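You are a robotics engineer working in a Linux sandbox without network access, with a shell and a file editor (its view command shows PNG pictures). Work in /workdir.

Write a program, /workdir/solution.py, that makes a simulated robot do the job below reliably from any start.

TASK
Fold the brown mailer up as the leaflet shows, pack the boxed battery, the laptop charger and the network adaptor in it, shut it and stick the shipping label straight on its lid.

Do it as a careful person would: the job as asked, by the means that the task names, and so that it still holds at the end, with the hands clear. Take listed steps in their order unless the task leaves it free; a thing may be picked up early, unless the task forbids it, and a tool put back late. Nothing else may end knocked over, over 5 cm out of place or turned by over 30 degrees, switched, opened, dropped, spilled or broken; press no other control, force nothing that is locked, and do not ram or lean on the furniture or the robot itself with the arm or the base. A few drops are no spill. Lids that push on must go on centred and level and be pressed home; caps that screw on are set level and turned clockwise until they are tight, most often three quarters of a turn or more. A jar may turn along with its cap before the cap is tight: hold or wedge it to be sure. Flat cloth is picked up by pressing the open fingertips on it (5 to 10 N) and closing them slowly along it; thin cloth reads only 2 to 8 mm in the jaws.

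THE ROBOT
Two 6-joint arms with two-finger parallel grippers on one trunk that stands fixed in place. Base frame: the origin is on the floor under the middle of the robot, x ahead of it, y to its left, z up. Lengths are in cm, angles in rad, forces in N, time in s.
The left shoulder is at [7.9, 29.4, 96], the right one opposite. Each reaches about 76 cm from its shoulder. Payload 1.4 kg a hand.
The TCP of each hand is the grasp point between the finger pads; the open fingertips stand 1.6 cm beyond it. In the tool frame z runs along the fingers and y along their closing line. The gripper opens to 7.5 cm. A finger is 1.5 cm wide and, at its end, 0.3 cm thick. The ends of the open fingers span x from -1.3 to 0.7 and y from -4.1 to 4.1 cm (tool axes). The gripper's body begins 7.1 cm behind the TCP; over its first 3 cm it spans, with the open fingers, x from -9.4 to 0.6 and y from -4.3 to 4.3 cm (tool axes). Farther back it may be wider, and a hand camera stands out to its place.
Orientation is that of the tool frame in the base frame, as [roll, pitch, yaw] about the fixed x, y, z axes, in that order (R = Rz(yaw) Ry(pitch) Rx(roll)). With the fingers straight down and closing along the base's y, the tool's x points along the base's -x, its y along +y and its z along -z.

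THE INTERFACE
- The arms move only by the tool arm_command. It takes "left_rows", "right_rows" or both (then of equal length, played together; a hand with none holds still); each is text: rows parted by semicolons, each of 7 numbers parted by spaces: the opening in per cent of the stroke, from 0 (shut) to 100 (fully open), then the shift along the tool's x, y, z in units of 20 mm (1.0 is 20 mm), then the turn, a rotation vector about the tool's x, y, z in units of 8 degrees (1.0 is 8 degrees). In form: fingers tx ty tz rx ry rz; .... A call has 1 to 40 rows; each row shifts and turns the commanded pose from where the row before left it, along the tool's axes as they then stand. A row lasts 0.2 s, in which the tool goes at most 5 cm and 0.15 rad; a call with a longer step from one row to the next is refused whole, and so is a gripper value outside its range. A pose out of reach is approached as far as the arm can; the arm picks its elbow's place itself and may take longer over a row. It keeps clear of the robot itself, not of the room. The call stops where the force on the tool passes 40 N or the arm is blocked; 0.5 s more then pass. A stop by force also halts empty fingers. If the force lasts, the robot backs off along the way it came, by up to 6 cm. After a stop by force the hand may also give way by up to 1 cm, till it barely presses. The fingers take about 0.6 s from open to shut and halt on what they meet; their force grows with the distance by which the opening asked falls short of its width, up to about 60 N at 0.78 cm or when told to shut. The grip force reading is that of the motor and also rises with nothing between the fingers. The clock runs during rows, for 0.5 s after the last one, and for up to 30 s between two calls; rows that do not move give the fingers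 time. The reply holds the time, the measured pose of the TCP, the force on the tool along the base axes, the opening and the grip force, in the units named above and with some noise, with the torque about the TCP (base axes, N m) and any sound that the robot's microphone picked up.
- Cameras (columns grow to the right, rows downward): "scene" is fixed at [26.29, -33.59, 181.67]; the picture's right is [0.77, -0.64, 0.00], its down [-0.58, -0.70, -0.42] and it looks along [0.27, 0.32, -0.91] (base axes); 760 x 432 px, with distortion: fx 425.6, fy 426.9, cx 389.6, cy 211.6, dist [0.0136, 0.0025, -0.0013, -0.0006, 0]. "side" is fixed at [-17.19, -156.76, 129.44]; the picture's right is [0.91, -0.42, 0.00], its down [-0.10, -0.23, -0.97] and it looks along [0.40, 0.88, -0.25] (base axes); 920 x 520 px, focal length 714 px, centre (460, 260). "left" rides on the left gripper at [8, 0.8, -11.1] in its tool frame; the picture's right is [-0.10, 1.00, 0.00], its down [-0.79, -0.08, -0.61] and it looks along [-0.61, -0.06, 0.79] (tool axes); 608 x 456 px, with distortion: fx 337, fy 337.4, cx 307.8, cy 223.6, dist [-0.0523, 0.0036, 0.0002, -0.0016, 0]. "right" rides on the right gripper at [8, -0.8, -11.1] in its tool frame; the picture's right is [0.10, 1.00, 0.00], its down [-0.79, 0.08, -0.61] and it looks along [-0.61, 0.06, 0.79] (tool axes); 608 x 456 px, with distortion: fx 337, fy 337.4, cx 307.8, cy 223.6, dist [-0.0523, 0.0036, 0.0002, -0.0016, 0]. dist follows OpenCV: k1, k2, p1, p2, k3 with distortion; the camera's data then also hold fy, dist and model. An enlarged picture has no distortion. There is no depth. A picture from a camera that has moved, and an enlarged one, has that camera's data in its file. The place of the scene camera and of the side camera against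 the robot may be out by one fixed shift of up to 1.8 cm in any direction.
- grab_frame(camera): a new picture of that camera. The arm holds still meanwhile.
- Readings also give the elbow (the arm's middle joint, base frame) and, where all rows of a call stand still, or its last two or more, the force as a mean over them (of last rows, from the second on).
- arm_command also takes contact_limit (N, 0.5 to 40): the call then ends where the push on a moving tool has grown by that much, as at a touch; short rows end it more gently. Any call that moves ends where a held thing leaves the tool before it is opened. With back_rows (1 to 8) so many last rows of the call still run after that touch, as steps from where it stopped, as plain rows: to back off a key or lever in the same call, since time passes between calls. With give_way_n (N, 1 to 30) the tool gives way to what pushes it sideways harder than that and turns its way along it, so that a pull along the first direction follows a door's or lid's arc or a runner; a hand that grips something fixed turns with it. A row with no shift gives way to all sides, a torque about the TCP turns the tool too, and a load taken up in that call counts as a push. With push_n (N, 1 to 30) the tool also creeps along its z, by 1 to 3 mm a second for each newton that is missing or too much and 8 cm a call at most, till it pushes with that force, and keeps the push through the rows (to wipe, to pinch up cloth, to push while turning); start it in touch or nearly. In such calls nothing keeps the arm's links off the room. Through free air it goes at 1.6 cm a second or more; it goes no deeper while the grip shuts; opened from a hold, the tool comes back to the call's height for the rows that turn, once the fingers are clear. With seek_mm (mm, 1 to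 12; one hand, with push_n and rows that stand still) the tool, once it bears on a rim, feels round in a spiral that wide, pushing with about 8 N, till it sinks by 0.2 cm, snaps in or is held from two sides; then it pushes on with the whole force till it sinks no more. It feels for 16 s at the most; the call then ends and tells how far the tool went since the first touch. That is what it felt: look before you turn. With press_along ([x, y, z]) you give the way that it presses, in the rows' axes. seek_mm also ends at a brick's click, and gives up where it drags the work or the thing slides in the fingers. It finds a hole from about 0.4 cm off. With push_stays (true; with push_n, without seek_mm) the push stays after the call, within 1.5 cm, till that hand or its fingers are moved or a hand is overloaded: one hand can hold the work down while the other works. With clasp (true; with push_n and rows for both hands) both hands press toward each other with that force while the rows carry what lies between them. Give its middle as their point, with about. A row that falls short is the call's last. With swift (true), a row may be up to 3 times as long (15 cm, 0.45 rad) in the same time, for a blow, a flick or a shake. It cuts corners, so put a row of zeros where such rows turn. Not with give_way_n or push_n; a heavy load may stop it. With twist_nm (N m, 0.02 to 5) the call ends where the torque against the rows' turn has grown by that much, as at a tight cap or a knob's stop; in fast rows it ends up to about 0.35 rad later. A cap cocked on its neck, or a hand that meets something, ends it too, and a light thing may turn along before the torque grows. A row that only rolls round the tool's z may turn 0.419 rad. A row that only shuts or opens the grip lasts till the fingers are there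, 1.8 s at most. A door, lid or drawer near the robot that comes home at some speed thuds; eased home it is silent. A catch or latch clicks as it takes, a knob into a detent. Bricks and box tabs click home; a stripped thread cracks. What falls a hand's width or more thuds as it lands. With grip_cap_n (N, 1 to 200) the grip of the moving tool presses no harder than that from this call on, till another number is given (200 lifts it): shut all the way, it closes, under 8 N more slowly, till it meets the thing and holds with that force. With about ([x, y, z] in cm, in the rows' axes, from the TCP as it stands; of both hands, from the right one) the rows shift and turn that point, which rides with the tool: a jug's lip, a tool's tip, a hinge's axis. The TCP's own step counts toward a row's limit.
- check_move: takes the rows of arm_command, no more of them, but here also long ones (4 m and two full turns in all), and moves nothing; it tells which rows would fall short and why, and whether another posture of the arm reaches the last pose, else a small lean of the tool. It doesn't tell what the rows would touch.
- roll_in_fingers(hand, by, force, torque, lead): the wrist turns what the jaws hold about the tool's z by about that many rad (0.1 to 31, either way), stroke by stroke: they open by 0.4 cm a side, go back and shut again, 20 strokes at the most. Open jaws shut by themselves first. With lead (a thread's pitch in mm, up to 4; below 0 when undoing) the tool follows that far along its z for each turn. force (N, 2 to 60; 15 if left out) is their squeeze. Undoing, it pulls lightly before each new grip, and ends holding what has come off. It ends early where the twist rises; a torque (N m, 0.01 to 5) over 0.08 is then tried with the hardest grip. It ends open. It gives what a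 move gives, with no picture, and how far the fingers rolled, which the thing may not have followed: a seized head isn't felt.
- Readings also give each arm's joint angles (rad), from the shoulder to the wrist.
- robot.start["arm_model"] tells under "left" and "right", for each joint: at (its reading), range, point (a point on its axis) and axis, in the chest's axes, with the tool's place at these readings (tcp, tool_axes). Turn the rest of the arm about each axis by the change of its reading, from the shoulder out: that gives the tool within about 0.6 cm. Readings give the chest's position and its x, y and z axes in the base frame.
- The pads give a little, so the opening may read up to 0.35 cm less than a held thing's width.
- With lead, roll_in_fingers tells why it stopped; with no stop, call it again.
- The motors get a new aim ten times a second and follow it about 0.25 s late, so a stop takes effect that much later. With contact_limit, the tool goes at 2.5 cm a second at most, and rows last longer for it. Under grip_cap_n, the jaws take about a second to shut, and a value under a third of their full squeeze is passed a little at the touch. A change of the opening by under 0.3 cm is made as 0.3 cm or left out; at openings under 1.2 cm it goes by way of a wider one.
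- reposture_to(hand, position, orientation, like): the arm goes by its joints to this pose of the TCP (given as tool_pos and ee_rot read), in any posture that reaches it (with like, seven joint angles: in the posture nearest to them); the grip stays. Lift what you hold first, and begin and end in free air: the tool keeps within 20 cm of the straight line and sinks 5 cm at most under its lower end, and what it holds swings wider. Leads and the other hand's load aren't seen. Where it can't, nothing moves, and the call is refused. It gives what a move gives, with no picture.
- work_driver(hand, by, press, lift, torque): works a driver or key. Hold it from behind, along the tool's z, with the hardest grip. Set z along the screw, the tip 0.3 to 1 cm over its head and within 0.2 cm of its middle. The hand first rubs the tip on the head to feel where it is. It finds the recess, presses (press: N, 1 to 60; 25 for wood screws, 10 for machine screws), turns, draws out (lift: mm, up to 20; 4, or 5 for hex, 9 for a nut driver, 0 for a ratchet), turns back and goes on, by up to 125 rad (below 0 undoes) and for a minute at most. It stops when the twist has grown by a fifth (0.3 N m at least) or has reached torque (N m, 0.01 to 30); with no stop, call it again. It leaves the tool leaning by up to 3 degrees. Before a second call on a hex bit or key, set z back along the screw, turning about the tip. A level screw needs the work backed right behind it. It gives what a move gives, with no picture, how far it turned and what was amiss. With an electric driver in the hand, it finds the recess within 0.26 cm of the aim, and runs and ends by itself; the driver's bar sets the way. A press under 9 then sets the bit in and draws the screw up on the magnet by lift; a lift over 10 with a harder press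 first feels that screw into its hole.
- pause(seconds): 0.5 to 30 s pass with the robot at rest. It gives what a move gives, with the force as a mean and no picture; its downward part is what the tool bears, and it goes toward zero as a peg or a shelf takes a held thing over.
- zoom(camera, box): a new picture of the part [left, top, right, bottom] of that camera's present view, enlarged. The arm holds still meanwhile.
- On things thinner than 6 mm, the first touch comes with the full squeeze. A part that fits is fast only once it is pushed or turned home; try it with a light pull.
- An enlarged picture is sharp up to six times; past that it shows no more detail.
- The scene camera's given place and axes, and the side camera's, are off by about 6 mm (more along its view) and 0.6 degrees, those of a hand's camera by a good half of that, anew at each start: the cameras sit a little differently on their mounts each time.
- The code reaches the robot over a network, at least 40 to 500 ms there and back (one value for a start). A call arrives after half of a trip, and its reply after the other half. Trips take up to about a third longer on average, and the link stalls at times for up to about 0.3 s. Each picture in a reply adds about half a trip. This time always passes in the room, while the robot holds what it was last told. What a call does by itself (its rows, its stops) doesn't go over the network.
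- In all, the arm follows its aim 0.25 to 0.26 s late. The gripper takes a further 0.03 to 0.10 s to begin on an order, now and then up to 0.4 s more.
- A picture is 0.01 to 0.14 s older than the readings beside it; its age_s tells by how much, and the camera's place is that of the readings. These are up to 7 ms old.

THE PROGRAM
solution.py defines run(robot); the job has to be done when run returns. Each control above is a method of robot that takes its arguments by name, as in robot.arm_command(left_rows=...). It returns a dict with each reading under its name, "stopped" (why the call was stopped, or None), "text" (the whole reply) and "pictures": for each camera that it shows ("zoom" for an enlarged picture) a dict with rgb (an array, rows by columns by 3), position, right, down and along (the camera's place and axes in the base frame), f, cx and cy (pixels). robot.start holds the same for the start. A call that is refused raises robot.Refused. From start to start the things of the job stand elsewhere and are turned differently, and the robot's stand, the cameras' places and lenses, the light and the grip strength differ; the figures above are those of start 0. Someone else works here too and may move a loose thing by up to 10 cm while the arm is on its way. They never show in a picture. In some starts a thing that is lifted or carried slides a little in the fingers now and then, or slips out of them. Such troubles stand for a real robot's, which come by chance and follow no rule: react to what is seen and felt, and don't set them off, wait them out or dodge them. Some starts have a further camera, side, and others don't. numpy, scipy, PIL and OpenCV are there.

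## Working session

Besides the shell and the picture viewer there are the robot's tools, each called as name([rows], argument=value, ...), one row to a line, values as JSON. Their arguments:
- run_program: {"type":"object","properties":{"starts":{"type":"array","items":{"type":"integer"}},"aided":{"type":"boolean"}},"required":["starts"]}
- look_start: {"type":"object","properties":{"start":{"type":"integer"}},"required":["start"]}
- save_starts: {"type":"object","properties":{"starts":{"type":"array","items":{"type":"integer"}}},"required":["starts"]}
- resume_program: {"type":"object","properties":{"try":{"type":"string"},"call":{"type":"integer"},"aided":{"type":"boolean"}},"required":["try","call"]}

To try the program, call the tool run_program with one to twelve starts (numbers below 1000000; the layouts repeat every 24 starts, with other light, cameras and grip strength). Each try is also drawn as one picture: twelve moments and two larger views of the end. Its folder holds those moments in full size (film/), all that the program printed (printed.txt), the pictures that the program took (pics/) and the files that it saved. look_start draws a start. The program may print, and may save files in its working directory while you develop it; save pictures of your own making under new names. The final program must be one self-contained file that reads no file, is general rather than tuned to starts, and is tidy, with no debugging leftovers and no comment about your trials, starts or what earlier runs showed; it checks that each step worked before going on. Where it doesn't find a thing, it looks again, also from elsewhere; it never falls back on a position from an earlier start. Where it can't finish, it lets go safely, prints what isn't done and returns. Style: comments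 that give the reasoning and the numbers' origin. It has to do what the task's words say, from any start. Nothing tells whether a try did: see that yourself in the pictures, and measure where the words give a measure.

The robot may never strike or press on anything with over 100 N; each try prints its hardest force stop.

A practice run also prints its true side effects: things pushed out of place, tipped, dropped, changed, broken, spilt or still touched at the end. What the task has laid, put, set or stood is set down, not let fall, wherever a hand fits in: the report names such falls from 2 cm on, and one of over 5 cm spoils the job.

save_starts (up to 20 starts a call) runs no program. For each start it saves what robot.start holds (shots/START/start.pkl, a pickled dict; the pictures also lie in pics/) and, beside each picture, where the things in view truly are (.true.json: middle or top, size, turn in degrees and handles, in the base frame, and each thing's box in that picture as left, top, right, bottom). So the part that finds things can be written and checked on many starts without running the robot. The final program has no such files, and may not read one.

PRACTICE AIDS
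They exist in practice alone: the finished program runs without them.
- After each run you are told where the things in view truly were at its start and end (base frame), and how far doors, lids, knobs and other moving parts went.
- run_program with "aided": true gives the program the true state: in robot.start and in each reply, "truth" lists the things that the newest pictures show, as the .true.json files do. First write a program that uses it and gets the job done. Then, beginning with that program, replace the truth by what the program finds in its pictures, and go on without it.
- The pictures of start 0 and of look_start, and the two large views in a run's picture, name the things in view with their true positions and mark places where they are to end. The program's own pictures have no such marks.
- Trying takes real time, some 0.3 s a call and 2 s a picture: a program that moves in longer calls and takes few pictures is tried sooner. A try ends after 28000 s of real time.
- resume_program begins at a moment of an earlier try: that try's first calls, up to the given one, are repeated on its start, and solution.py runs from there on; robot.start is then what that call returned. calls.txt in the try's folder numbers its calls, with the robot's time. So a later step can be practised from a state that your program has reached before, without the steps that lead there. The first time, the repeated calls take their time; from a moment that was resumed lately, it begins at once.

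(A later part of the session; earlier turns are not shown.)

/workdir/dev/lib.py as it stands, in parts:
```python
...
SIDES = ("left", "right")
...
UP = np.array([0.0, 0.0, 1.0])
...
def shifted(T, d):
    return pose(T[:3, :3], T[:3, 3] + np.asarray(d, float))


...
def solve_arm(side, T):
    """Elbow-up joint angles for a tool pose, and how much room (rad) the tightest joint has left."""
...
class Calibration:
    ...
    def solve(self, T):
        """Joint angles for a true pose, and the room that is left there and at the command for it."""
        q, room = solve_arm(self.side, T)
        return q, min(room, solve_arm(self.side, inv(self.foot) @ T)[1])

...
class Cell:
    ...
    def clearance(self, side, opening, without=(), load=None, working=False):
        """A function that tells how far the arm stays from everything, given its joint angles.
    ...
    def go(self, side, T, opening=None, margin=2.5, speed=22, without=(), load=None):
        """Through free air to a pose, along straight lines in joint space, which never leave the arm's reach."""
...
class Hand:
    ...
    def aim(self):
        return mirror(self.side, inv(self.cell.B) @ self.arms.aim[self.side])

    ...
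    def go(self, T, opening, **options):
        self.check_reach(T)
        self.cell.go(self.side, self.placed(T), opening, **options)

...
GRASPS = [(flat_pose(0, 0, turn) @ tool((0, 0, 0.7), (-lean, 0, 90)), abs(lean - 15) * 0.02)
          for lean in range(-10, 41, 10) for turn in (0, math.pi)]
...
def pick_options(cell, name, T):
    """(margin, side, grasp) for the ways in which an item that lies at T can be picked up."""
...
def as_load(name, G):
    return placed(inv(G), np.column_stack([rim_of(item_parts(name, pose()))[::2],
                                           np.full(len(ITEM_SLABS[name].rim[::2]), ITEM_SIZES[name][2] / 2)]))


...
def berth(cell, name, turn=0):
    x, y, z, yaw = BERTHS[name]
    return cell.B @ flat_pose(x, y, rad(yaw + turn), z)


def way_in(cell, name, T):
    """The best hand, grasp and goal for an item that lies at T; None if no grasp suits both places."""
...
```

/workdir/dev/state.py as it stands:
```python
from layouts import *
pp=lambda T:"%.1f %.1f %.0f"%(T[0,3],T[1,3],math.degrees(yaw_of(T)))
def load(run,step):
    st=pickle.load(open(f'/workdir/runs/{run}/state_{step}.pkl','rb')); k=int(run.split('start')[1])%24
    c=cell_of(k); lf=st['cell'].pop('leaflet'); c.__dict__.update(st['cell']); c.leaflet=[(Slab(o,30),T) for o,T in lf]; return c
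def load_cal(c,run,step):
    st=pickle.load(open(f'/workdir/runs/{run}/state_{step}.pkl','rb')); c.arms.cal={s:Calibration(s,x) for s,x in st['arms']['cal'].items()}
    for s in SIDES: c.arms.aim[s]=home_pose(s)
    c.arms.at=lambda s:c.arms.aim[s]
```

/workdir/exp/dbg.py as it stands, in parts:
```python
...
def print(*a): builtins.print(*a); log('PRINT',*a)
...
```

```bash
cd /workdir; cat src/30_motion.py src/25_body.py
```

```text
# ---------------------------------------------------------------------------
# Moving the arms. Their joints are springs, so a push is made by commanding
# each joint past its place by the torque wanted over its stiffness.
# ---------------------------------------------------------------------------
STIFFNESS = np.array([80.0, 80.0, 80.0, 10.0, 10.0, 10.0])  # N m/rad, from the tool's give against the table
TIP = np.array([0.0, 0.0, 1.6])
STROKE = 0.075  # cm of opening for one per cent
NO_PUSH = np.zeros(6)
LEVERS = np.array([45.0, 45.0, 35.0, 22.0, 18.0, 12.0])  # about how many cm the hand goes for a radian of each joint


def jacobian(side, q):
    """Metres that the fingertips move, and hundredths of a radian that they turn, for a radian of each joint."""
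    frames = chain(side, q)
    tip = apply(frames[-1], TIP)
    axes = np.array([F[:3, :3] @ axis for F, axis in zip(frames, JOINT_AXES)])
    return np.hstack([np.cross(axes, [tip - F[:3, 3] for F in frames[:6]]), axes]).T / 100


def wrench(T, force, point):
    """A force at a point of the tool, as a force at the fingertips and a moment (N cm)."""
    return np.concatenate([force, np.cross(T[:3, :3] @ (point - TIP), force)])


class Calibration:
    """How an arm truly stands: zero errors of its joints, a small tilt and shift of its foot,
    and the seat of its camera. The spreads follow the errors that the robot's description names."""
    SPREAD = np.array([rad(2)] * 6 + [rad(0.7)] * 2 + [0.7] * 3 + [rad(0.25)] * 3 + [0.2] * 3)

    def __init__(self, side, x=np.zeros(17)):
        self.side, self.x, self.offsets = side, x, x[:6]
        self.foot = shifted(about(SHOULDER[side], [x[6], x[7], 0]), x[8:11])
        self.seat = pose(rot(x[11:14]), x[14:17])

    def true_pose(self, reading):
        return self.foot @ chain(self.side, solve_arm(self.side, reading)[0] + self.offsets)[-1]

    def camera_pose(self, reading, given):
        return self.true_pose(reading) @ inv(reading) @ given @ self.seat

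    def solve(self, T):
        """Joint angles for a true pose, and the room that is left there and at the command for it."""
        q, room = solve_arm(self.side, T)
        return q, min(room, solve_arm(self.side, inv(self.foot) @ T)[1])

    def command(self, T, push):
        q = solve_arm(self.side, inv(self.foot) @ T)[0] - self.offsets
        if push.any():
            q = q + jacobian(self.side, q).T @ push / STIFFNESS
        return chain(self.side, np.clip(q, JOINT_LOW + 0.02, JOINT_HIGH - 0.02))[-1]


class Halted(Trouble):
    """The robot ended a move early."""


class Arms:
    """A waypoint is a true tool pose, or a tuple of that, a push (N; None for none) and perhaps an opening (%)."""

    def __init__(self, robot):
        self.robot, self.reply, self.clicked = robot, robot.start, False
        self.astray = set()  # arms whose commanded pose is no longer known exactly
        self.cal = {s: Calibration(s) for s in SIDES}
        self.cmd = {s: self.reading(s) for s in SIDES}
        self.aim = dict(self.cmd)
        self.push = {s: NO_PUSH for s in SIDES}
        self.opening = {s: min(self.width(s) / STROKE, 100) for s in SIDES}

    def reading(self, side):
        R = Rotation.from_euler("xyz", self.reply[side + "_ee_rot"]).as_matrix()
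        return pose(R, self.reply[side + "_tool_pos"])

    def at(self, side):
        return self.cal[side].true_pose(self.reading(side))

    def lag(self, side, tip=TIP):
        """From where a point of the tool is to where it should be."""
        return apply(self.aim[side], tip) - apply(self.at(side), tip)

    def width(self, side):
        return self.reply[side + "_gripper_width"]

    def calibrate(self, side, cal):
        self.cal[side] = cal
        self.aim[side] = cal.true_pose(self.cmd[side])

    def note(self, reply):
        self.reply = reply
        self.clicked |= bool(re.search("heard.*click", reply["text"]))

    def wait(self, seconds):
        self.note(self.robot.pause(seconds=seconds))

    def anchor(self, side):
        """Rows are steps from the last command, which is unknown after a stop; this names an absolute pose again."""
        T = self.cmd[side] = self.reading(side)
        self.astray.discard(side)
        try:
            self.note(self.robot.reposture_to(hand=side, position=T[:3, 3].tolist(),
                                              orientation=Rotation.from_matrix(T[:3, :3]).as_euler("xyz").tolist()))
        except self.robot.Refused:
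            pass

    def relax(self, side):
        self.anchor(side)
        self.aim[side], self.push[side] = self.cal[side].true_pose(self.cmd[side]), NO_PUSH

    def steps(self, side, waypoints, speed, opening=None):
        """Waypoints cut up into (pose, push, opening) for each row of 0.2 s."""
        out, A, F = [], self.aim[side], self.push[side]
        g = self.opening[side] if opening is None else opening
        for waypoint in waypoints:
            B, G, h = (*waypoint, g)[:3] if isinstance(waypoint, tuple) else (waypoint, None, g)
            G = NO_PUSH if G is None else np.concatenate([G, np.zeros(6 - len(G))])
            n = math.ceil(max(np.linalg.norm(B[:3, 3] - A[:3, 3]) / (speed * 0.2), np.linalg.norm((G - F)[:3]) / 2.5,
                              np.linalg.norm(rotvec(A[:3, :3].T @ B[:3, :3])) / min(0.13, 0.03 + speed * 0.01),
                              abs(h - g) / 12, 1) - 1e-6)
            out += [(blend(A, B, t), F + (G - F) * t, g + (h - g) * t) for t in np.arange(1, n + 1) / n]
            A, F, g = B, G, h
        return out

    def send(self, todo, options):
        """One call with as many of the steps as fit; gives the number of the step that each row belongs to."""
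        rows, owners = {s: [] for s in todo[0]}, []
        for side in self.astray.intersection(rows):
            self.anchor(side)
        for k, step in enumerate(todo):
            goals = {s: self.cal[s].command(T, push) for s, (T, push, _) in step.items()}
            # The interface takes 40 rows of up to 5 cm and 0.15 rad.
            n = math.ceil(max(max(np.linalg.norm(D[:3, 3]) / 4.5, np.linalg.norm(rotvec(D[:3, :3])) / 0.14, 1)
                              for D in (inv(self.cmd[s]) @ goal for s, goal in goals.items())))
            if owners and len(owners) + n > 40:
                break
            for s, goal in goals.items():
                for left in range(n, 0, -1):
                    D = inv(self.cmd[s]) @ blend(self.cmd[s], goal, 1 / left)
                    row = [np.clip(step[s][2], 0, 100), *(D[:3, 3] / 2.0), *(rotvec(D[:3, :3]) / rad(8))]
                    rows[s].append(" ".join("%.5f" % v for v in row))
                    self.cmd[s] = self.cmd[s] @ D
                self.cmd[s] = goal
                self.aim[s], self.push[s], self.opening[s] = step[s]
            owners += [k] * n
        self.note(self.robot.arm_command(**{s + "_rows": ";".join(r) for s, r in rows.items()}, **options))
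        return owners

    def play(self, plans, carrying=False, **options):
        todo = [{s: plan[min(k, len(plan) - 1)] for s, plan in plans.items()}
                for k in range(max(map(len, plans.values())))]
        while todo:
            owners = self.send(todo, options)
            # The robot trims rows that come near its own body. A little of that does no harm to the soft arm's work.
            trimmed = [float(cm) for cm in re.findall(r"short by ([\d.]+) cm", self.reply["text"])]
            self.astray.update(plans if trimmed else ())
            stopped = self.reply["stopped"] or ("a row fell short" if max(trimmed, default=0) > 1.5 else None)
            if not stopped:
                todo = todo[owners[-1] + 1:]
            elif "left the tool" in stopped and not carrying:
                # The robot takes a panel that springs off a finger for a lost load. Both arms then stand
                # where they stopped, so the idle one has to take up its push again.
                row = re.search(r"row (\d+)", stopped)
                done = owners[min(int(row.group(1)), len(owners)) - 1 if row else -1]
                idle = {s: (self.aim[s], self.push[s], self.opening[s]) for s in SIDES}
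                todo = [{**idle, **step} for step in todo[done:]]
                self.cmd = {s: self.reading(s) for s in SIDES}
            else:
                for s in SIDES:
                    self.relax(s)
                raise Halted(stopped)

    def move(self, side, waypoints, speed=15, opening=None, **options):
        self.play({side: self.steps(side, waypoints, speed, opening)}, **options)

    def move_both(self, waypoints_of, speed=15, opening=None):
        self.play({s: self.steps(s, waypoints_of(s), speed, opening) for s in SIDES})

    def set_opening(self, side, opening, rows=3, **options):
        self.move(side, [(self.aim[side], self.push[side])] * rows, opening=opening, **options)

    def settle(self, side, **options):
        """Take out the arm's sag and the lag from its friction; gives the push that does it."""
        for _ in range(2):
            lag, J = self.lag(side), jacobian(side, solve_arm(side, self.aim[side])[0])[:3]
            give = 100 * J / STIFFNESS @ J.T + 0.1 * np.eye(3)  # cm/N, with a floor that keeps the push small
            if np.linalg.norm(lag) > 0.15:
                self.move(side, [(self.aim[side], self.push[side][:3] + np.linalg.solve(give, lag))] * 2, **options)
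        return self.push[side][:3]

    def balls(self, side):
        """Where the arm is now."""
        q = solve_arm(side, self.at(side))[0]
        return np.vstack([arm_balls(side, q, hand_balls(side, self.width(side) / STROKE)), upper_arm(side, q)])


# ---------------------------------------------------------------------------
# The robot's shape as balls (x, y, z, radius), for keeping clear of things
# ---------------------------------------------------------------------------
def ball_row(a, b, radius, gap=None):
    a, b = np.array(a, float), np.array(b, float)
    n = math.ceil(np.linalg.norm(b - a) / (gap or radius)) + 1
    return np.column_stack([np.linspace(a, b, n), np.full(n, radius)])


def finger_balls():
    """One finger with its pad at y = 0: a triangular plate that thickens toward the hand."""
    rows = []
    for z in (1.45, 1.0, 0.5, 0.0, -0.6, -1.2, -2.0, -2.8, -3.6, -4.4, -5.3):
        r = np.interp(z, (-5.7, -1.2, 1.6), (2.5, 0.7, 0.3)) / 2
        back = np.interp(z, (-5.5, -3.9, 1.6), (-9.4, -5.5, -0.5))
        rows.append(ball_row((0.65 - r, r, z), (back + r, r, z), r, max(0.6, 1.5 * r)))
    return np.vstack(rows)


FINGER = finger_balls()
PALM = np.vstack([ball_row((-0.6, y, -7.6), (-8.2, y, -7.6), 1.35, 1.9) for y in (-3.1, -1.0, 1.0, 3.1)]
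                 + [ball_row((-4.4, 0, -10.5), (-4.4, 0, -14.5), 3.2, 2.0),
                    ball_row((-8.6, 0, -9.8), (-8.6, 0, -10.2), 1.5),
                    ball_row((-1.0, 0, -11.5), (7.0, 0, -11.5), 0.8, 1.2)])


def hand_balls(side, opening):
    """In the tool's frame; opening in per cent."""
    one = FINGER + (0, opening * 0.0375, 0, 0)
    camera = [[8.5, 0.8 if side == "left" else -0.8, -11.6, 2.0]]
    return np.vstack([one, one * (1, -1, 1, 1), PALM, camera])


def placed(T, balls):
    return np.column_stack([apply(T, balls[:, :3]), balls[:, 3]])


WRIST = np.vstack([ball_row((0, 0, -1.5), (0, 0, 0), 3.4), ball_row((-3.0, 0, 0), (-7.0, 0, 0), 3.3)])
WRIST_LINK = np.vstack([ball_row((0, -1.5, 0), (0, 1.5, 0), 3.8), ball_row((-2.5, 0, 2.0), (-4.5, 0, 5.0), 3.0)])
FOREARM = ball_row((-6.0, 0, 3.0), (-6.0, 0, 22.0), 3.4)
UPPER_ARM = ball_row((0, 0, 0), (0, 0, 26.4), 5.5)


def arm_balls(side, q, hand):
    """Hand (given in the tool's frame), wrist and forearm in the base frame."""
    frames = chain(side, q)
    wrist = pose(frames[3][:3, :3], frames[4][:3, 3])
    return np.vstack([placed(frames[6], hand), placed(wrist, WRIST),
                      placed(frames[3], WRIST_LINK), placed(frames[2], FOREARM)])


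def upper_arm(side, q):
    """It stays clear of the table and what is on it, but the other hand can come near it."""
    return placed(chain(side, q)[1], UPPER_ARM)


def gap_between(a, b):
    return (cdist(a[:, :3], b[:, :3]) - a[:, 3:] - b[:, 3]).min()


def gap_to_trunk(balls):
    """The slab that carries the arms and the arms' feet, as large as check_move takes them."""
    x, y, z, r = balls.T
    slab = np.hypot(np.maximum(x - 16, 0), np.maximum(np.maximum(z - 86, 78 - z), 0))
    foot = np.hypot(np.maximum(np.hypot(x - 6, abs(y) - 30) - 13, 0), np.maximum(np.maximum(z - 94, 80 - z), 0))
    return (np.minimum(slab, foot) - r).min()
```

```bash
cd /workdir; cat > /tmp/t1.py <<'E'
from state import *; import lib, glob; lib.note=lambda *a:0
c=load('154_start59','ends'); load_cal(c,'154_start59','ends')
c.angles.update(back=93,lid=-24,front=87); c.pinching=None
print(pp(c.B),{n:pp(T) for n,T in c.items.items()}, pp(c.label))
side,G,goal=way_in(c,'battery',c.items['battery'])
print(side,pp(goal),G.round(2))
up=UP*(9.8-.8); T=shifted(goal@G,up)
c.arms.aim[side]=shifted(c.items['battery']@G,UP*2.8); name='battery'
it=c.items.pop(name)
gap=c.clearance(side,75,(),as_load(name,G))
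for E in (c.arms.aim[side],T): q,r=solve_arm(side,E); print(q.round(2),r,gap(q))
gap0=c.clearance(side,75,())
for E in (c.arms.aim[side],T): q,r=solve_arm(side,E); print(gap0(q))
for z in (3,7,14,20):
  for E in (c.arms.aim[side],T): q,r=solve_arm(side,shifted(E,UP*z)); print(z,q.round(2),round(r,2),round(gap(q),2))
c.arms.move=lambda *a,**k:print('moved',len(a[1])); c.arms.lag=lambda s:np.zeros(3)
for i in range(4):
  try: c.go(side,T,75,margin=1.5,load=as_load(name,G))
  except Trouble as t: print(t)
# true back after ends
import re
out=[]
for f in sorted(glob.glob('runs/15[34]_start*/ins_*.pkl')):
    d=pickle.load(open(f,'rb'))
    if d['A0']['right inner']>80 and d['A0']['left inner']>80: out.append((d['A']['back'],d['A']['front'],d['A0']['back']))
out=np.array(out); print(len(out),np.percentile(out,[0,2,10,50,90,98,100],axis=0))
E
dev/py /tmp/t1.py
```

```text
43.4 9.3 -104 {'charger': '27.6 39.2 43', 'adaptor': '26.0 -31.7 42', 'battery': '48.3 43.5 -1'} 42.6 -39.0 -79
left 43.4 9.3 -104 [[-0.98  0.    0.17 -0.28]
 [ 0.    1.   -0.    0.  ]
 [-0.17  0.   -0.98  2.28]
 [ 0.    0.    0.    1.  ]]
[0.3  0.82 1.42 0.74 0.05 0.31] 0.7997172985675072 2.8000000000000256
[-0.53  0.66  1.4   1.03  0.17  1.27] 0.5047635589033286 1.7541469573974608
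3.402043304593377
2.25045953478132
3 [0.3  0.77 1.37 0.83 0.05 0.31] 0.71 5.8
3 [-0.53  0.64  1.32  1.14  0.17  1.27] 0.4 2.83
7 [0.3  0.73 1.29 0.96 0.05 0.31] 0.58 8.33
7 [-0.53  0.63  1.18  1.29  0.17  1.27] 0.25 4.26
14 [0.3  0.7  1.05 1.22 0.05 0.31] 0.32 10.33
14 [-0.53  0.69  0.78  1.62  0.17  1.27] -0.08 6.94
20 [0.3  0.78 0.67 1.52 0.05 0.31] 0.01 10.33
20 [-0.53  0.87  0.24  1.98  0.17  1.27] -0.52 10.44
moved 19
moved 19
moved 19
moved 19
340 [[88.8  87.8  87.9 ]
 [88.85 87.9  88.  ]
 [88.86 88.85 89.38]
 [89.4  89.1  91.64]
 [91.   89.5  94.34]
 [91.15 91.   97.96]
 [91.27 91.   98.1 ]]
```

```bash
cd /workdir; cat > /tmp/t1.py <<'E'
from state import *; import lib, glob; lib.note=lambda *a:0
c=load('154_start59','ends'); load_cal(c,'154_start59','ends')
d=pickle.load(open('runs/154_start59/pick_0578.pkl','rb')); c.B=d['B']; c.angles=d['A']; c.items['battery']=d['N']
c.pinching=None
print(pp(c.B),{n:pp(T) for n,T in c.items.items()}, pp(c.label), {k:round(v) for k,v in c.angles.items()})
side,G,goal=way_in(c,'battery',c.items['battery'])
print(side,pp(goal),G.round(2))
up=UP*(9.8-.8); T=shifted(goal@G,up)
c.arms.aim[side]=shifted(c.items['battery']@G,UP*2.8); name='battery'
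it=c.items.pop(name)
for op in (0,75):
  gap=c.clearance(side,op,(),as_load(name,G))
  for E in (c.arms.aim[side],T): q,r=solve_arm(side,E); print(q.round(2),r,gap(q))
c.arms.move=lambda *a,**k:print('moved',len(a[1])); c.arms.lag=lambda s:np.zeros(3)
for i in range(4):
  try: c.go(side,T,0,margin=1.5,load=as_load(name,G))
  except Trouble as t: print(t)
print(c.table)
E
dev/py /tmp/t1.py; sed -n 575,584p runs/154_start59/calls.txt | cut -c1-200
```

```text
43.5 9.1 -104 {'charger': '27.6 39.2 43', 'adaptor': '26.0 -31.7 42', 'battery': '49.2 43.8 -0'} 42.6 -39.0 -79 {'bottom': 0, 'front': 87, 'back': 94, 'lid': -24, 'flap': -1, 'left front ear': 90, 'right front ear': 90, 'left back ear': 90, 'right back ear': 90, 'left outer': 92, 'right outer': 89, 'left top': 90, 'right top': 90, 'left inner': 90, 'right inner': 90, 'left wing': -2, 'right wing': -1}
575 1316.3 s arm_command
576 1317.4 s arm_command
577 1318.6 s pause
578 1318.8 s grab_frame
579 1320.7 s arm_command
580 1323.9 s arm_command
581 1325.2 s arm_command
582 1328.0 s arm_command
583 1329.0 s arm_command
584 1330.3 s arm_commandTraceback (most recent call last):
  File "/tmp/t1.py", line 6, in <module>
    side,G,goal=way_in(c,'battery',c.items['battery'])
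    ^^^^^^^^^^^
TypeError: cannot unpack non-iterable NoneType object
```

```bash
cd /workdir; cat > /tmp/t1.py <<'E'
from state import *; import lib, glob; lib.note=lambda *a:0
c=load('154_start59','ends'); load_cal(c,'154_start59','ends')
d=pickle.load(open('runs/154_start59/pick_0578.pkl','rb')); c.B=d['B']; c.angles=d['A']; c.items['battery']=d['N']
c.pinching=None
name='battery'
print([(round(w,1),s,round(math.degrees(math.asin(G[0,2]))),round(G[1,1])) for w,s,G in pick_options(c,name,c.items[name])])
for back,lid in ((94,-24),(89,-19)):
 c.angles.update(back=back,lid=lid)
 for side in SIDES:
  for G,cost in GRASPS[::2]:
    out=[]
    for turn in (0,180):
        goal=berth(c,name,turn); gap=c.clearance(side,75,[name],working=True); g2=c.clearance(side,0,[name],as_load(name,G))
        qs=[c.arms.cal[side].solve(shifted(goal@G,UP*z)) for z in (0,3,9)]
        out.append('room '+' '.join('%.1f'%(15*r) for q,r in qs)+' gap '+' '.join('%.1f'%gap(q) for q,r in qs)+' go %.1f'%g2(qs[2][0]))
    print(back,side,round(math.degrees(math.asin(G[0,2]))),' | '.join(out))
E
dev/py /tmp/t1.py
```

```text
[(2.4, 'left', 10, 1), (2.4, 'left', 20, 1), (2.2, 'left', 0, 1), (2.2, 'left', 30, 1), (2.0, 'left', 40, 1)]
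94 left 10 room 6.0 6.0 6.0 gap -2.0 -0.9 2.0 go 1.6 | room 8.9 7.6 4.8 gap -1.2 -0.1 2.0 go 1.6
94 left 0 room 5.0 5.0 5.0 gap -1.6 -0.5 2.5 go 1.6 | room 10.3 9.0 6.1 gap -1.2 -0.2 2.5 go 1.6
94 left -10 room 3.8 3.8 3.8 gap -1.4 -0.3 2.7 go 1.6 | room 11.4 10.1 7.2 gap -1.1 0.0 2.7 go 1.6
94 left -20 room 2.5 2.5 2.5 gap -1.4 -0.3 2.7 go 1.6 | room 10.5 10.5 8.0 gap -1.1 -0.1 2.7 go 1.6
94 left -30 room 0.9 0.9 0.9 gap -1.7 -0.6 2.5 go 1.6 | room 9.5 9.5 8.5 gap -1.4 -0.4 2.6 go 1.6
94 left -40 room -0.9 -0.9 -0.9 gap -1.9 -0.3 2.3 go 1.6 | room 8.3 8.3 8.3 gap -2.0 -0.9 2.3 go 1.6
94 right 10 room -33.4 -34.5 -38.6 gap -0.1 1.4 3.9 go 0.1 | room -7.6 -7.6 -7.6 gap -0.9 -0.1 2.0 go 1.6
94 right 0 room -18.4 -19.7 -24.2 gap -0.9 -0.9 4.5 go 0.7 | room -8.0 -8.0 -7.9 gap -0.7 0.4 2.5 go 1.6
94 right -10 room -4.0 -5.4 -10.1 gap -0.3 1.0 3.6 go 1.5 | room -8.5 -8.5 -10.8 gap -0.2 1.1 3.7 go 1.5
94 right -20 room 9.4 8.1 3.5 gap -0.8 0.4 2.7 go 1.6 | room -19.2 -20.6 -25.1 gap -0.4 -0.3 4.9 go 0.6
94 right -30 room 16.4 15.4 12.6 gap -0.9 0.2 2.6 go 1.6 | room -34.5 -35.6 -39.7 gap -1.2 0.8 4.0 go 0.1
94 right -40 room 17.3 17.3 17.2 gap -1.0 -0.0 2.3 go 1.6 | room -50.1 -50.8 -54.1 gap -1.2 -1.0 2.6 go -0.1
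89 left 10 room 6.0 6.0 6.0 gap -1.4 -0.3 2.6 go 2.2 | room 8.9 7.6 4.8 gap -0.8 0.4 2.6 go 2.2
89 left 0 room 5.0 5.0 5.0 gap -1.0 0.1 3.1 go 2.2 | room 10.3 9.0 6.1 gap -0.6 0.4 3.1 go 2.2
89 left -10 room 3.8 3.8 3.8 gap -0.8 0.3 3.3 go 2.2 | room 11.4 10.1 7.2 gap -0.5 0.6 3.3 go 2.2
89 left -20 room 2.5 2.5 2.5 gap -0.8 0.2 3.4 go 2.2 | room 10.5 10.5 8.0 gap -0.6 0.5 3.4 go 2.2
89 left -30 room 0.9 0.9 0.9 gap -1.1 0.0 2.9 go 2.2 | room 9.5 9.5 8.5 gap -0.9 0.2 3.2 go 2.2
89 left -40 room -0.9 -0.9 -0.9 gap -1.4 0.2 2.7 go 2.2 | room 8.3 8.3 8.3 gap -1.4 -0.3 3.0 go 2.2
89 right 10 room -33.4 -34.5 -38.6 gap -0.1 1.4 3.9 go 0.1 | room -7.6 -7.6 -7.6 gap -0.3 0.5 2.6 go 2.2
89 right 0 room -18.4 -19.7 -24.2 gap -0.9 -0.9 5.1 go 0.7 | room -8.0 -8.0 -7.9 gap -0.0 1.0 3.1 go 2.2
89 right -10 room -4.0 -5.4 -10.1 gap -0.0 1.7 4.2 go 1.5 | room -8.5 -8.5 -10.8 gap -0.2 1.6 4.3 go 1.5
89 right -20 room 9.4 8.1 3.5 gap -0.1 1.1 3.4 go 2.2 | room -19.2 -20.6 -25.1 gap -0.4 -0.3 4.9 go 0.6
89 right -30 room 16.4 15.4 12.6 gap -0.3 0.9 3.2 go 2.2 | room -34.5 -35.6 -39.7 gap -1.2 0.8 4.0 go 0.1
89 right -40 room 17.3 17.3 17.2 gap -0.3 0.7 3.0 go 2.2 | room -50.1 -50.8 -54.1 gap -1.2 -1.0 2.6 go -0.1
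```

```bash
cd /workdir; cat > /tmp/t1.py <<'E'
from state import *; import lib, glob; lib.note=lambda *a:0
c=load('154_start59','ends'); load_cal(c,'154_start59','ends')
d=pickle.load(open('runs/154_start59/pick_0578.pkl','rb')); c.B=d['B']; c.angles=d['A']; c.items['battery']=d['N']
c.pinching=None
name='battery'
opts=pick_options(c,name,c.items[name]); it=c.items.pop(name)
c.arms.move=lambda *a,**k:print('moved',len(a[1])); c.arms.lag=lambda s:np.zeros(3)
for w,side,G in opts:
  for turn in (0,180):
    T=shifted(berth(c,name,turn)@G,UP*9); c.arms.aim[side]=shifted(it@G,UP*2.8)
    gap=c.clearance(side,0,(),as_load(name,G))
    print(round(math.degrees(math.asin(G[0,2]))),turn,[(solve_arm(side,E)[0].round(2),round(gap(solve_arm(side,E)[0]),1)) for E in (c.arms.aim[side],T)],end=' ')
    try: c.go(side,T,0,margin=1.5,load=as_load(name,G))
    except Trouble as t: print(t)
E
dev/py /tmp/t1.py; grep -h -B6 "no free way" runs/15[34]_start*/log.txt | cut -c1-170; grep -l "no free way" runs/15[34]_start*/log.txt
```

```text
10 0 [(array([0.3 , 0.86, 1.35, 0.77, 0.05, 0.3 ]), np.float64(2.8)), (array([-0.53,  0.67,  1.39,  1.04,  0.17,  1.28]), np.float64(1.6))] moved 19
10 180 [(array([0.3 , 0.86, 1.35, 0.77, 0.05, 0.3 ]), np.float64(2.8)), (array([-0.48,  0.67,  1.38,  1.13, -0.17, -1.81]), np.float64(1.6))] moved 18
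20 0 [(array([0.33, 0.71, 1.64, 0.46, 0.11, 0.31]), np.float64(2.8)), (array([-0.46,  0.63,  1.45,  0.98,  0.34,  1.35]), np.float64(1.6))] moved 19
20 180 [(array([0.33, 0.71, 1.64, 0.46, 0.11, 0.31]), np.float64(2.8)), (array([-0.55,  0.73,  1.29,  1.23, -0.33, -1.9 ]), np.float64(1.6))] moved 19
0 0 [(array([ 0.28,  1.06,  0.99,  1.1 , -0.  ,  0.29]), np.float64(2.8)), (array([-0.6 ,  0.73,  1.3 ,  1.11, -0.  ,  1.22]), np.float64(1.6))] moved 23
0 180 [(array([ 0.28,  1.06,  0.99,  1.1 , -0.  ,  0.29]), np.float64(2.8)), (array([-0.41,  0.64,  1.45,  1.05, -0.  , -1.73]), np.float64(1.6))] moved 19
30 0 [(array([0.35, 0.61, 1.88, 0.16, 0.18, 0.31]), np.float64(2.8)), (array([-0.39,  0.62,  1.5 ,  0.94,  0.52,  1.41]), np.float64(1.6))] moved 22
30 180 [(array([0.35, 0.61, 1.88, 0.16, 0.18, 0.31]), np.float64(2.8)), (array([-0.62,  0.82,  1.17,  1.37, -0.48, -2.  ]), np.float64(1.6))] moved 23
40 0 [(array([ 0.38,  0.55,  2.08, -0.15,  0.24,  0.3 ]), np.float64(2.8)), (array([-0.31,  0.63,  1.54,  0.92,  0.7 ,  1.49]), np.float64(1.6))] moved 24
40 180 [(array([ 0.38,  0.55,  2.08, -0.15,  0.24,  0.3 ]), np.float64(2.8)), (array([-0.69,  0.94,  1.01,  1.54, -0.62, -2.12]), np.float64(1.6))] the left hand can't reach its work
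  edge 20.0 b 0.3 0.3 -1.3; a -0.1 0.0 1.8; c 0.4 0.3 -0.8; -0.5 -0.3 2.1
== ready n69 t131 p26 cpu7 39.9 -12.8 32 
   place 39.9 -12.8 32 -> 40.5 0.0 -96 3.0
   slide 26 26 27.4 [array([-14.9,   5.6]), array([14.9, -5.6])]
   again the left hand finds no free way
--
   load charger 2 est 0.3 -0.1 -1.4 true 0.2 -0.2 -1.9
    down r [-2.3 -0.1  2.8] lag [-0.1  0.1  0. ] F [-0.  0.  0.] w4.40
  see 598 
  see 612 
   pick adaptor 1 est 0.1 0.0 -0.6 true 2.3 -0.2 0.2
    grip adaptor l [-32.7 -14.3   0.8] lag [-0.5  0.3 -0.1] F [ 2. -1.  0.] w2.57
   again pack the adaptor the left hand finds no free way
--
  see 686 f89 lt55/85 li53/95
  see 691 lt55/85 li53/95
   pick battery 1 est 0.2 -0.0 0.1 true 0.1 0.1 0.3
    grip battery l [29.9 10.7  0.7] lag [ 0.1 -0.1  0. ] F [-0.  1. -1.] w5.58
   load battery 2 est 0.0 0.2 0.6 true 0.2 -0.1 0.1
    down l [-0.4  0.3  2.4] lag [ 0.3 -0.2 -0.9] F [ 0.  1. -3.] w5.58
   again pack the battery the left hand finds no free way
--
== ends n537 t1234 p115 cpu55 43.4 9.3 -104 
    apex r [ 7.1 10.4 12.7] lag [-0.1  0.4  0.5] F [-1.  4. -3.] w0.00
  see 552 b93 l-24
  see 561 f87
   pick battery 1 est -0.3 -0.2 -0.3 true -0.4 0.1 0.3
    grip battery l [34.9 -3.   0.8] lag [-0.  -0.3 -0.1] F [-0.  1. -1.] w5.58
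   again pack the battery the left hand finds no free way
runs/153_start35/log.txt
runs/153_start42/log.txt
runs/154_start56/log.txt
runs/154_start59/log.txt
```

```bash
cd /workdir; cat src/70_close.py
```

```text
# ---------------------------------------------------------------------------
# Leaflet steps 6 to 9: tuck flap and wings are bent, and the lid is shut with
# the wings inside the end walls and the flap inside the front wall
# ---------------------------------------------------------------------------
FLAP_OVER = Fold("flap", "flap", (4, 27.2, -0.6), {0: (0, 36, -12), 90: (8, 46, -15)}, 22, {**UPRIGHT, "lid": 20})


def lean_lid(hand, angle):
    hand.move([(on_lid(a), -8 * UP) for a in np.linspace(hand.cell.angles["lid"], angle, 5)[1:]], 6)
    hand.cell.angles["lid"] = angle


def fold_flap(cell, hand):
    lean_lid(hand.other, 20)
    first = cell.angles["flap"] - 15
    hand.go(shifted(FLAP_OVER.pose(first), UP * 4), 0, margin=1.5)
    hand.move([FLAP_OVER.pose(first)], 10)
    FLAP_OVER.lead(hand, first, 135, ((0, 45, 90, 140), (0.2, 0.75, 1, 1.3)))
    cell.arms.wait(3)
    say(hand, "apex")
    hand.move(FLAP_OVER.sweep((135, 1), (60, 0)), 10)
    cell.angles["flap"] = 77
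    hand.draw_off((3, -3, 2))


def wing_fold(lid):
    return Fold("right wing", "right wing", (14.2, 16.6, -0.6), {0: (-68, 35, -30)}, 11, {**UPRIGHT, "lid": lid})


def fold_wing(cell, hand):
    fold, first = wing_fold(cell.angles["lid"]), min(cell.angles[hand.own("wing")] - 20, 40)
    hand.go(shifted(fold.pose(first), X * 4), 0, margin=1.5)
    hand.move([fold.pose(first)], 10)
    hand.move(fold.sweep((first, 0), (first + 40, 0.5), (90, 1), (125, 1.5)), 7)
    cell.arms.wait(2)
    say(hand, "apex")
    hand.move(fold.sweep((125, 1), (55, 0)), 10)
    cell.angles[hand.own("wing")] = 70
    hand.leave(X * 5)


def bend_flap_and_wing(cell, hand):
    pinch(hand.other, "lid")
    # Bent forward, the lid will stand about upright by itself.
    lean_lid(hand.other, 30)
    if cell.angles["flap"] < 60:
        fold_flap(cell, hand)
    lean_lid(hand.other, 0)
    if cell.angles[hand.own("wing")] < 55:
        fold_wing(cell, hand)
    cell.go_home(hand.side)


def bend_second_wing(cell, hand):
    pinch(hand.other)
    fold_wing(cell, hand)


def astride_wing(lid, wing, effort=0.0, gap=0.0):
    """One finger on the outside of the wing and one on the back of the lid."""
    frames = panel_frames({**UPRIGHT, "lid": lid, "right wing": wing})
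    p, q = apply(frames["right wing"], (13.82, 17.9, -0.2)), apply(frames["lid"], (6.8, 20, -0.3 - gap))
    across, along = unit(q - p), axes(-60, 20, 0)[:, 2]
    along = unit(along - across * (along @ across))
    x = np.cross(across, along)
    push = frames["right wing"][:3, 2] * 2.3 * effort + frames["lid"][:3, 2] * np.interp(lid, (0, 30), (0, 1))
    return tool((p + q) / 2, frame(along, x * np.sign(x[2]))), push, min(100, np.linalg.norm(q - p) / STROKE)


def astride_flap(lid, front, behind, push):
    """One finger at a point in front of the flap's crease, the other on the lid, some way behind that crease."""
    back = on_panel("lid", (0, 21.68 - behind, -0.2), {**UPRIGHT, "lid": lid})
    d = back - front
    return (tool((front + back) / 2, rot(X * math.atan2(d[2], d[1])) @ axes(-45, 0, 90)), push,
            min(100, np.linalg.norm(d) / STROKE))


def on_flap(lid, flap, beyond):
    return on_panel("flap", (0, 21.68 + beyond, -0.2), {**UPRIGHT, "lid": lid, "flap": flap})


def lid_push(lid, force):
    return panel_frames({**UPRIGHT, "lid": lid})["lid"][:3, 2] * force


# The fingers squeeze the flap in far enough to pass the front wall, then the front one slides off it.
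TUCK_START = [astride_flap(lid, on_flap(lid, flap, beyond), behind, (0, -1, -1.5))
              for lid, flap, beyond, behind in ((36, 90, 4.9, 3.6), (36, 105, 4.9, 4), (38, 118, 4.8, 4.2))]
TUCK_HOME = [astride_flap(lid, np.array(front), 4.2, lid_push(lid, force)) for lid, front, force in (
    (48, on_flap(48, 118, 4.6), 3), (58, on_flap(58, 116, 3.8), 4), (66, on_flap(66, 111, 3), 5),
    (76, (0, -5.1, 8.6), 6), (84, (0, -5.4, 8.8), 7), (90, (0, -5.5, 9), 9))]
OVER_FLAP = one_finger(on_panel("lid", (0, 18.48, -0.2), {**UPRIGHT, "lid": 30}),
                       rot(X * rad(-15)) @ axes(-45, 0, 90), 100, Y)


def guide_wings(cell):
    """Both hands hold the wings in and bring the lid forward until they are between the end walls."""
    hands, lid = {s: Hand(cell, s) for s in SIDES}, cell.angles["lid"]

    def both(waypoints, speed):
        cell.arms.move_both(lambda s: [hands[s].placed(w) for w in waypoints], speed)

    near, _, opening = astride_wing(lid, 80, 0, 0.8)
    for hand in hands.values():
        hand.go(shifted(near, (8, 0, 2.4)), opening)
    both([shifted(near, (1.5, 0, 0.45))], 10)
    both([astride_wing(lid, 82, 0.5, 0.6), astride_wing(lid, 98, 1, 0.3)], 4)
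    both([astride_wing(a, 98, 1) for a in np.linspace(lid, 36, 4)[1:]], 4)


def leave_wing(hand):
    hand.move([hand.aim], opening=100)
    hand.draw_off(hand.aim[:3, 2] * -8)


def shut_lid(cell, hand, count):
    lid = cell.angles["lid"]
    if lid > 62:
        # The flap is in already, and friction holds the lid short of home.
        hand.press(tool(on_panel("lid", (0, 19.5, -0.2), {**UPRIGHT, "lid": lid}), (-15, 10, 45)), 12)
        hand.move([(tool((0, -2.4, 7.4), (-15, 10, 45)), -(12 + 4 * count) * UP)], 3)
    else:
        if lid < 36:
            guide_wings(cell)
            leave_wing(hand)
            hand.move([shifted(OVER_FLAP, (9, 0, 6))])
        else:
            hand.go(shifted(OVER_FLAP, (9, 0, 6)), 100)
        hand.move([shifted(OVER_FLAP, (3, 0, 4)), OVER_FLAP])
        hand.move(TUCK_START, 4)
        if lid < 36:
            leave_wing(hand.other)
        hand.move(TUCK_HOME, 4)
    cell.arms.wait(3)
    say(hand, "home")
    cell.angles.update({"lid": 91, "flap": 90, "left wing": 90, "right wing": 90})
    hand.leave(UP * 8)


def close_up(cell):
    hand = Hand(cell, "right")
    held = on_lid(cell.angles["lid"])
    both = [shifted(wing_fold(0).pose(-20), X * 4), shifted(astride_wing(36, 98)[0], X * 6),
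            shifted(astride_wing(-5, 80)[0], (8, 0, 2.4))]
    left = [shifted(held, WAY_OFF["lid"]), held, on_lid(30)]
    right = [FLAP_OVER.pose(0), FLAP_OVER.pose(135), TUCK_HOME[-1][0], on_front_wall(88)]
    make_room(cell, [("left", T) for T in left + both] + [("right", T) for T in right + both], "left")
    fold_until(cell, "bend the tuck flap", {"flap": 60, "right wing": 55}, [], lambda _: bend_flap_and_wing(cell, hand))
    fold_until(cell, "bend the left wing", {"left wing": 55}, ["lid"], lambda _: bend_second_wing(cell, hand.other))
    unpinch(cell)
    until(cell, "shut the lid", lambda: cell.angles["lid"] > 85, lambda n: shut_lid(cell, hand, n),
          lambda: inspect(cell, ["lid", "flap", "left wing", "right wing"]), 4)
```

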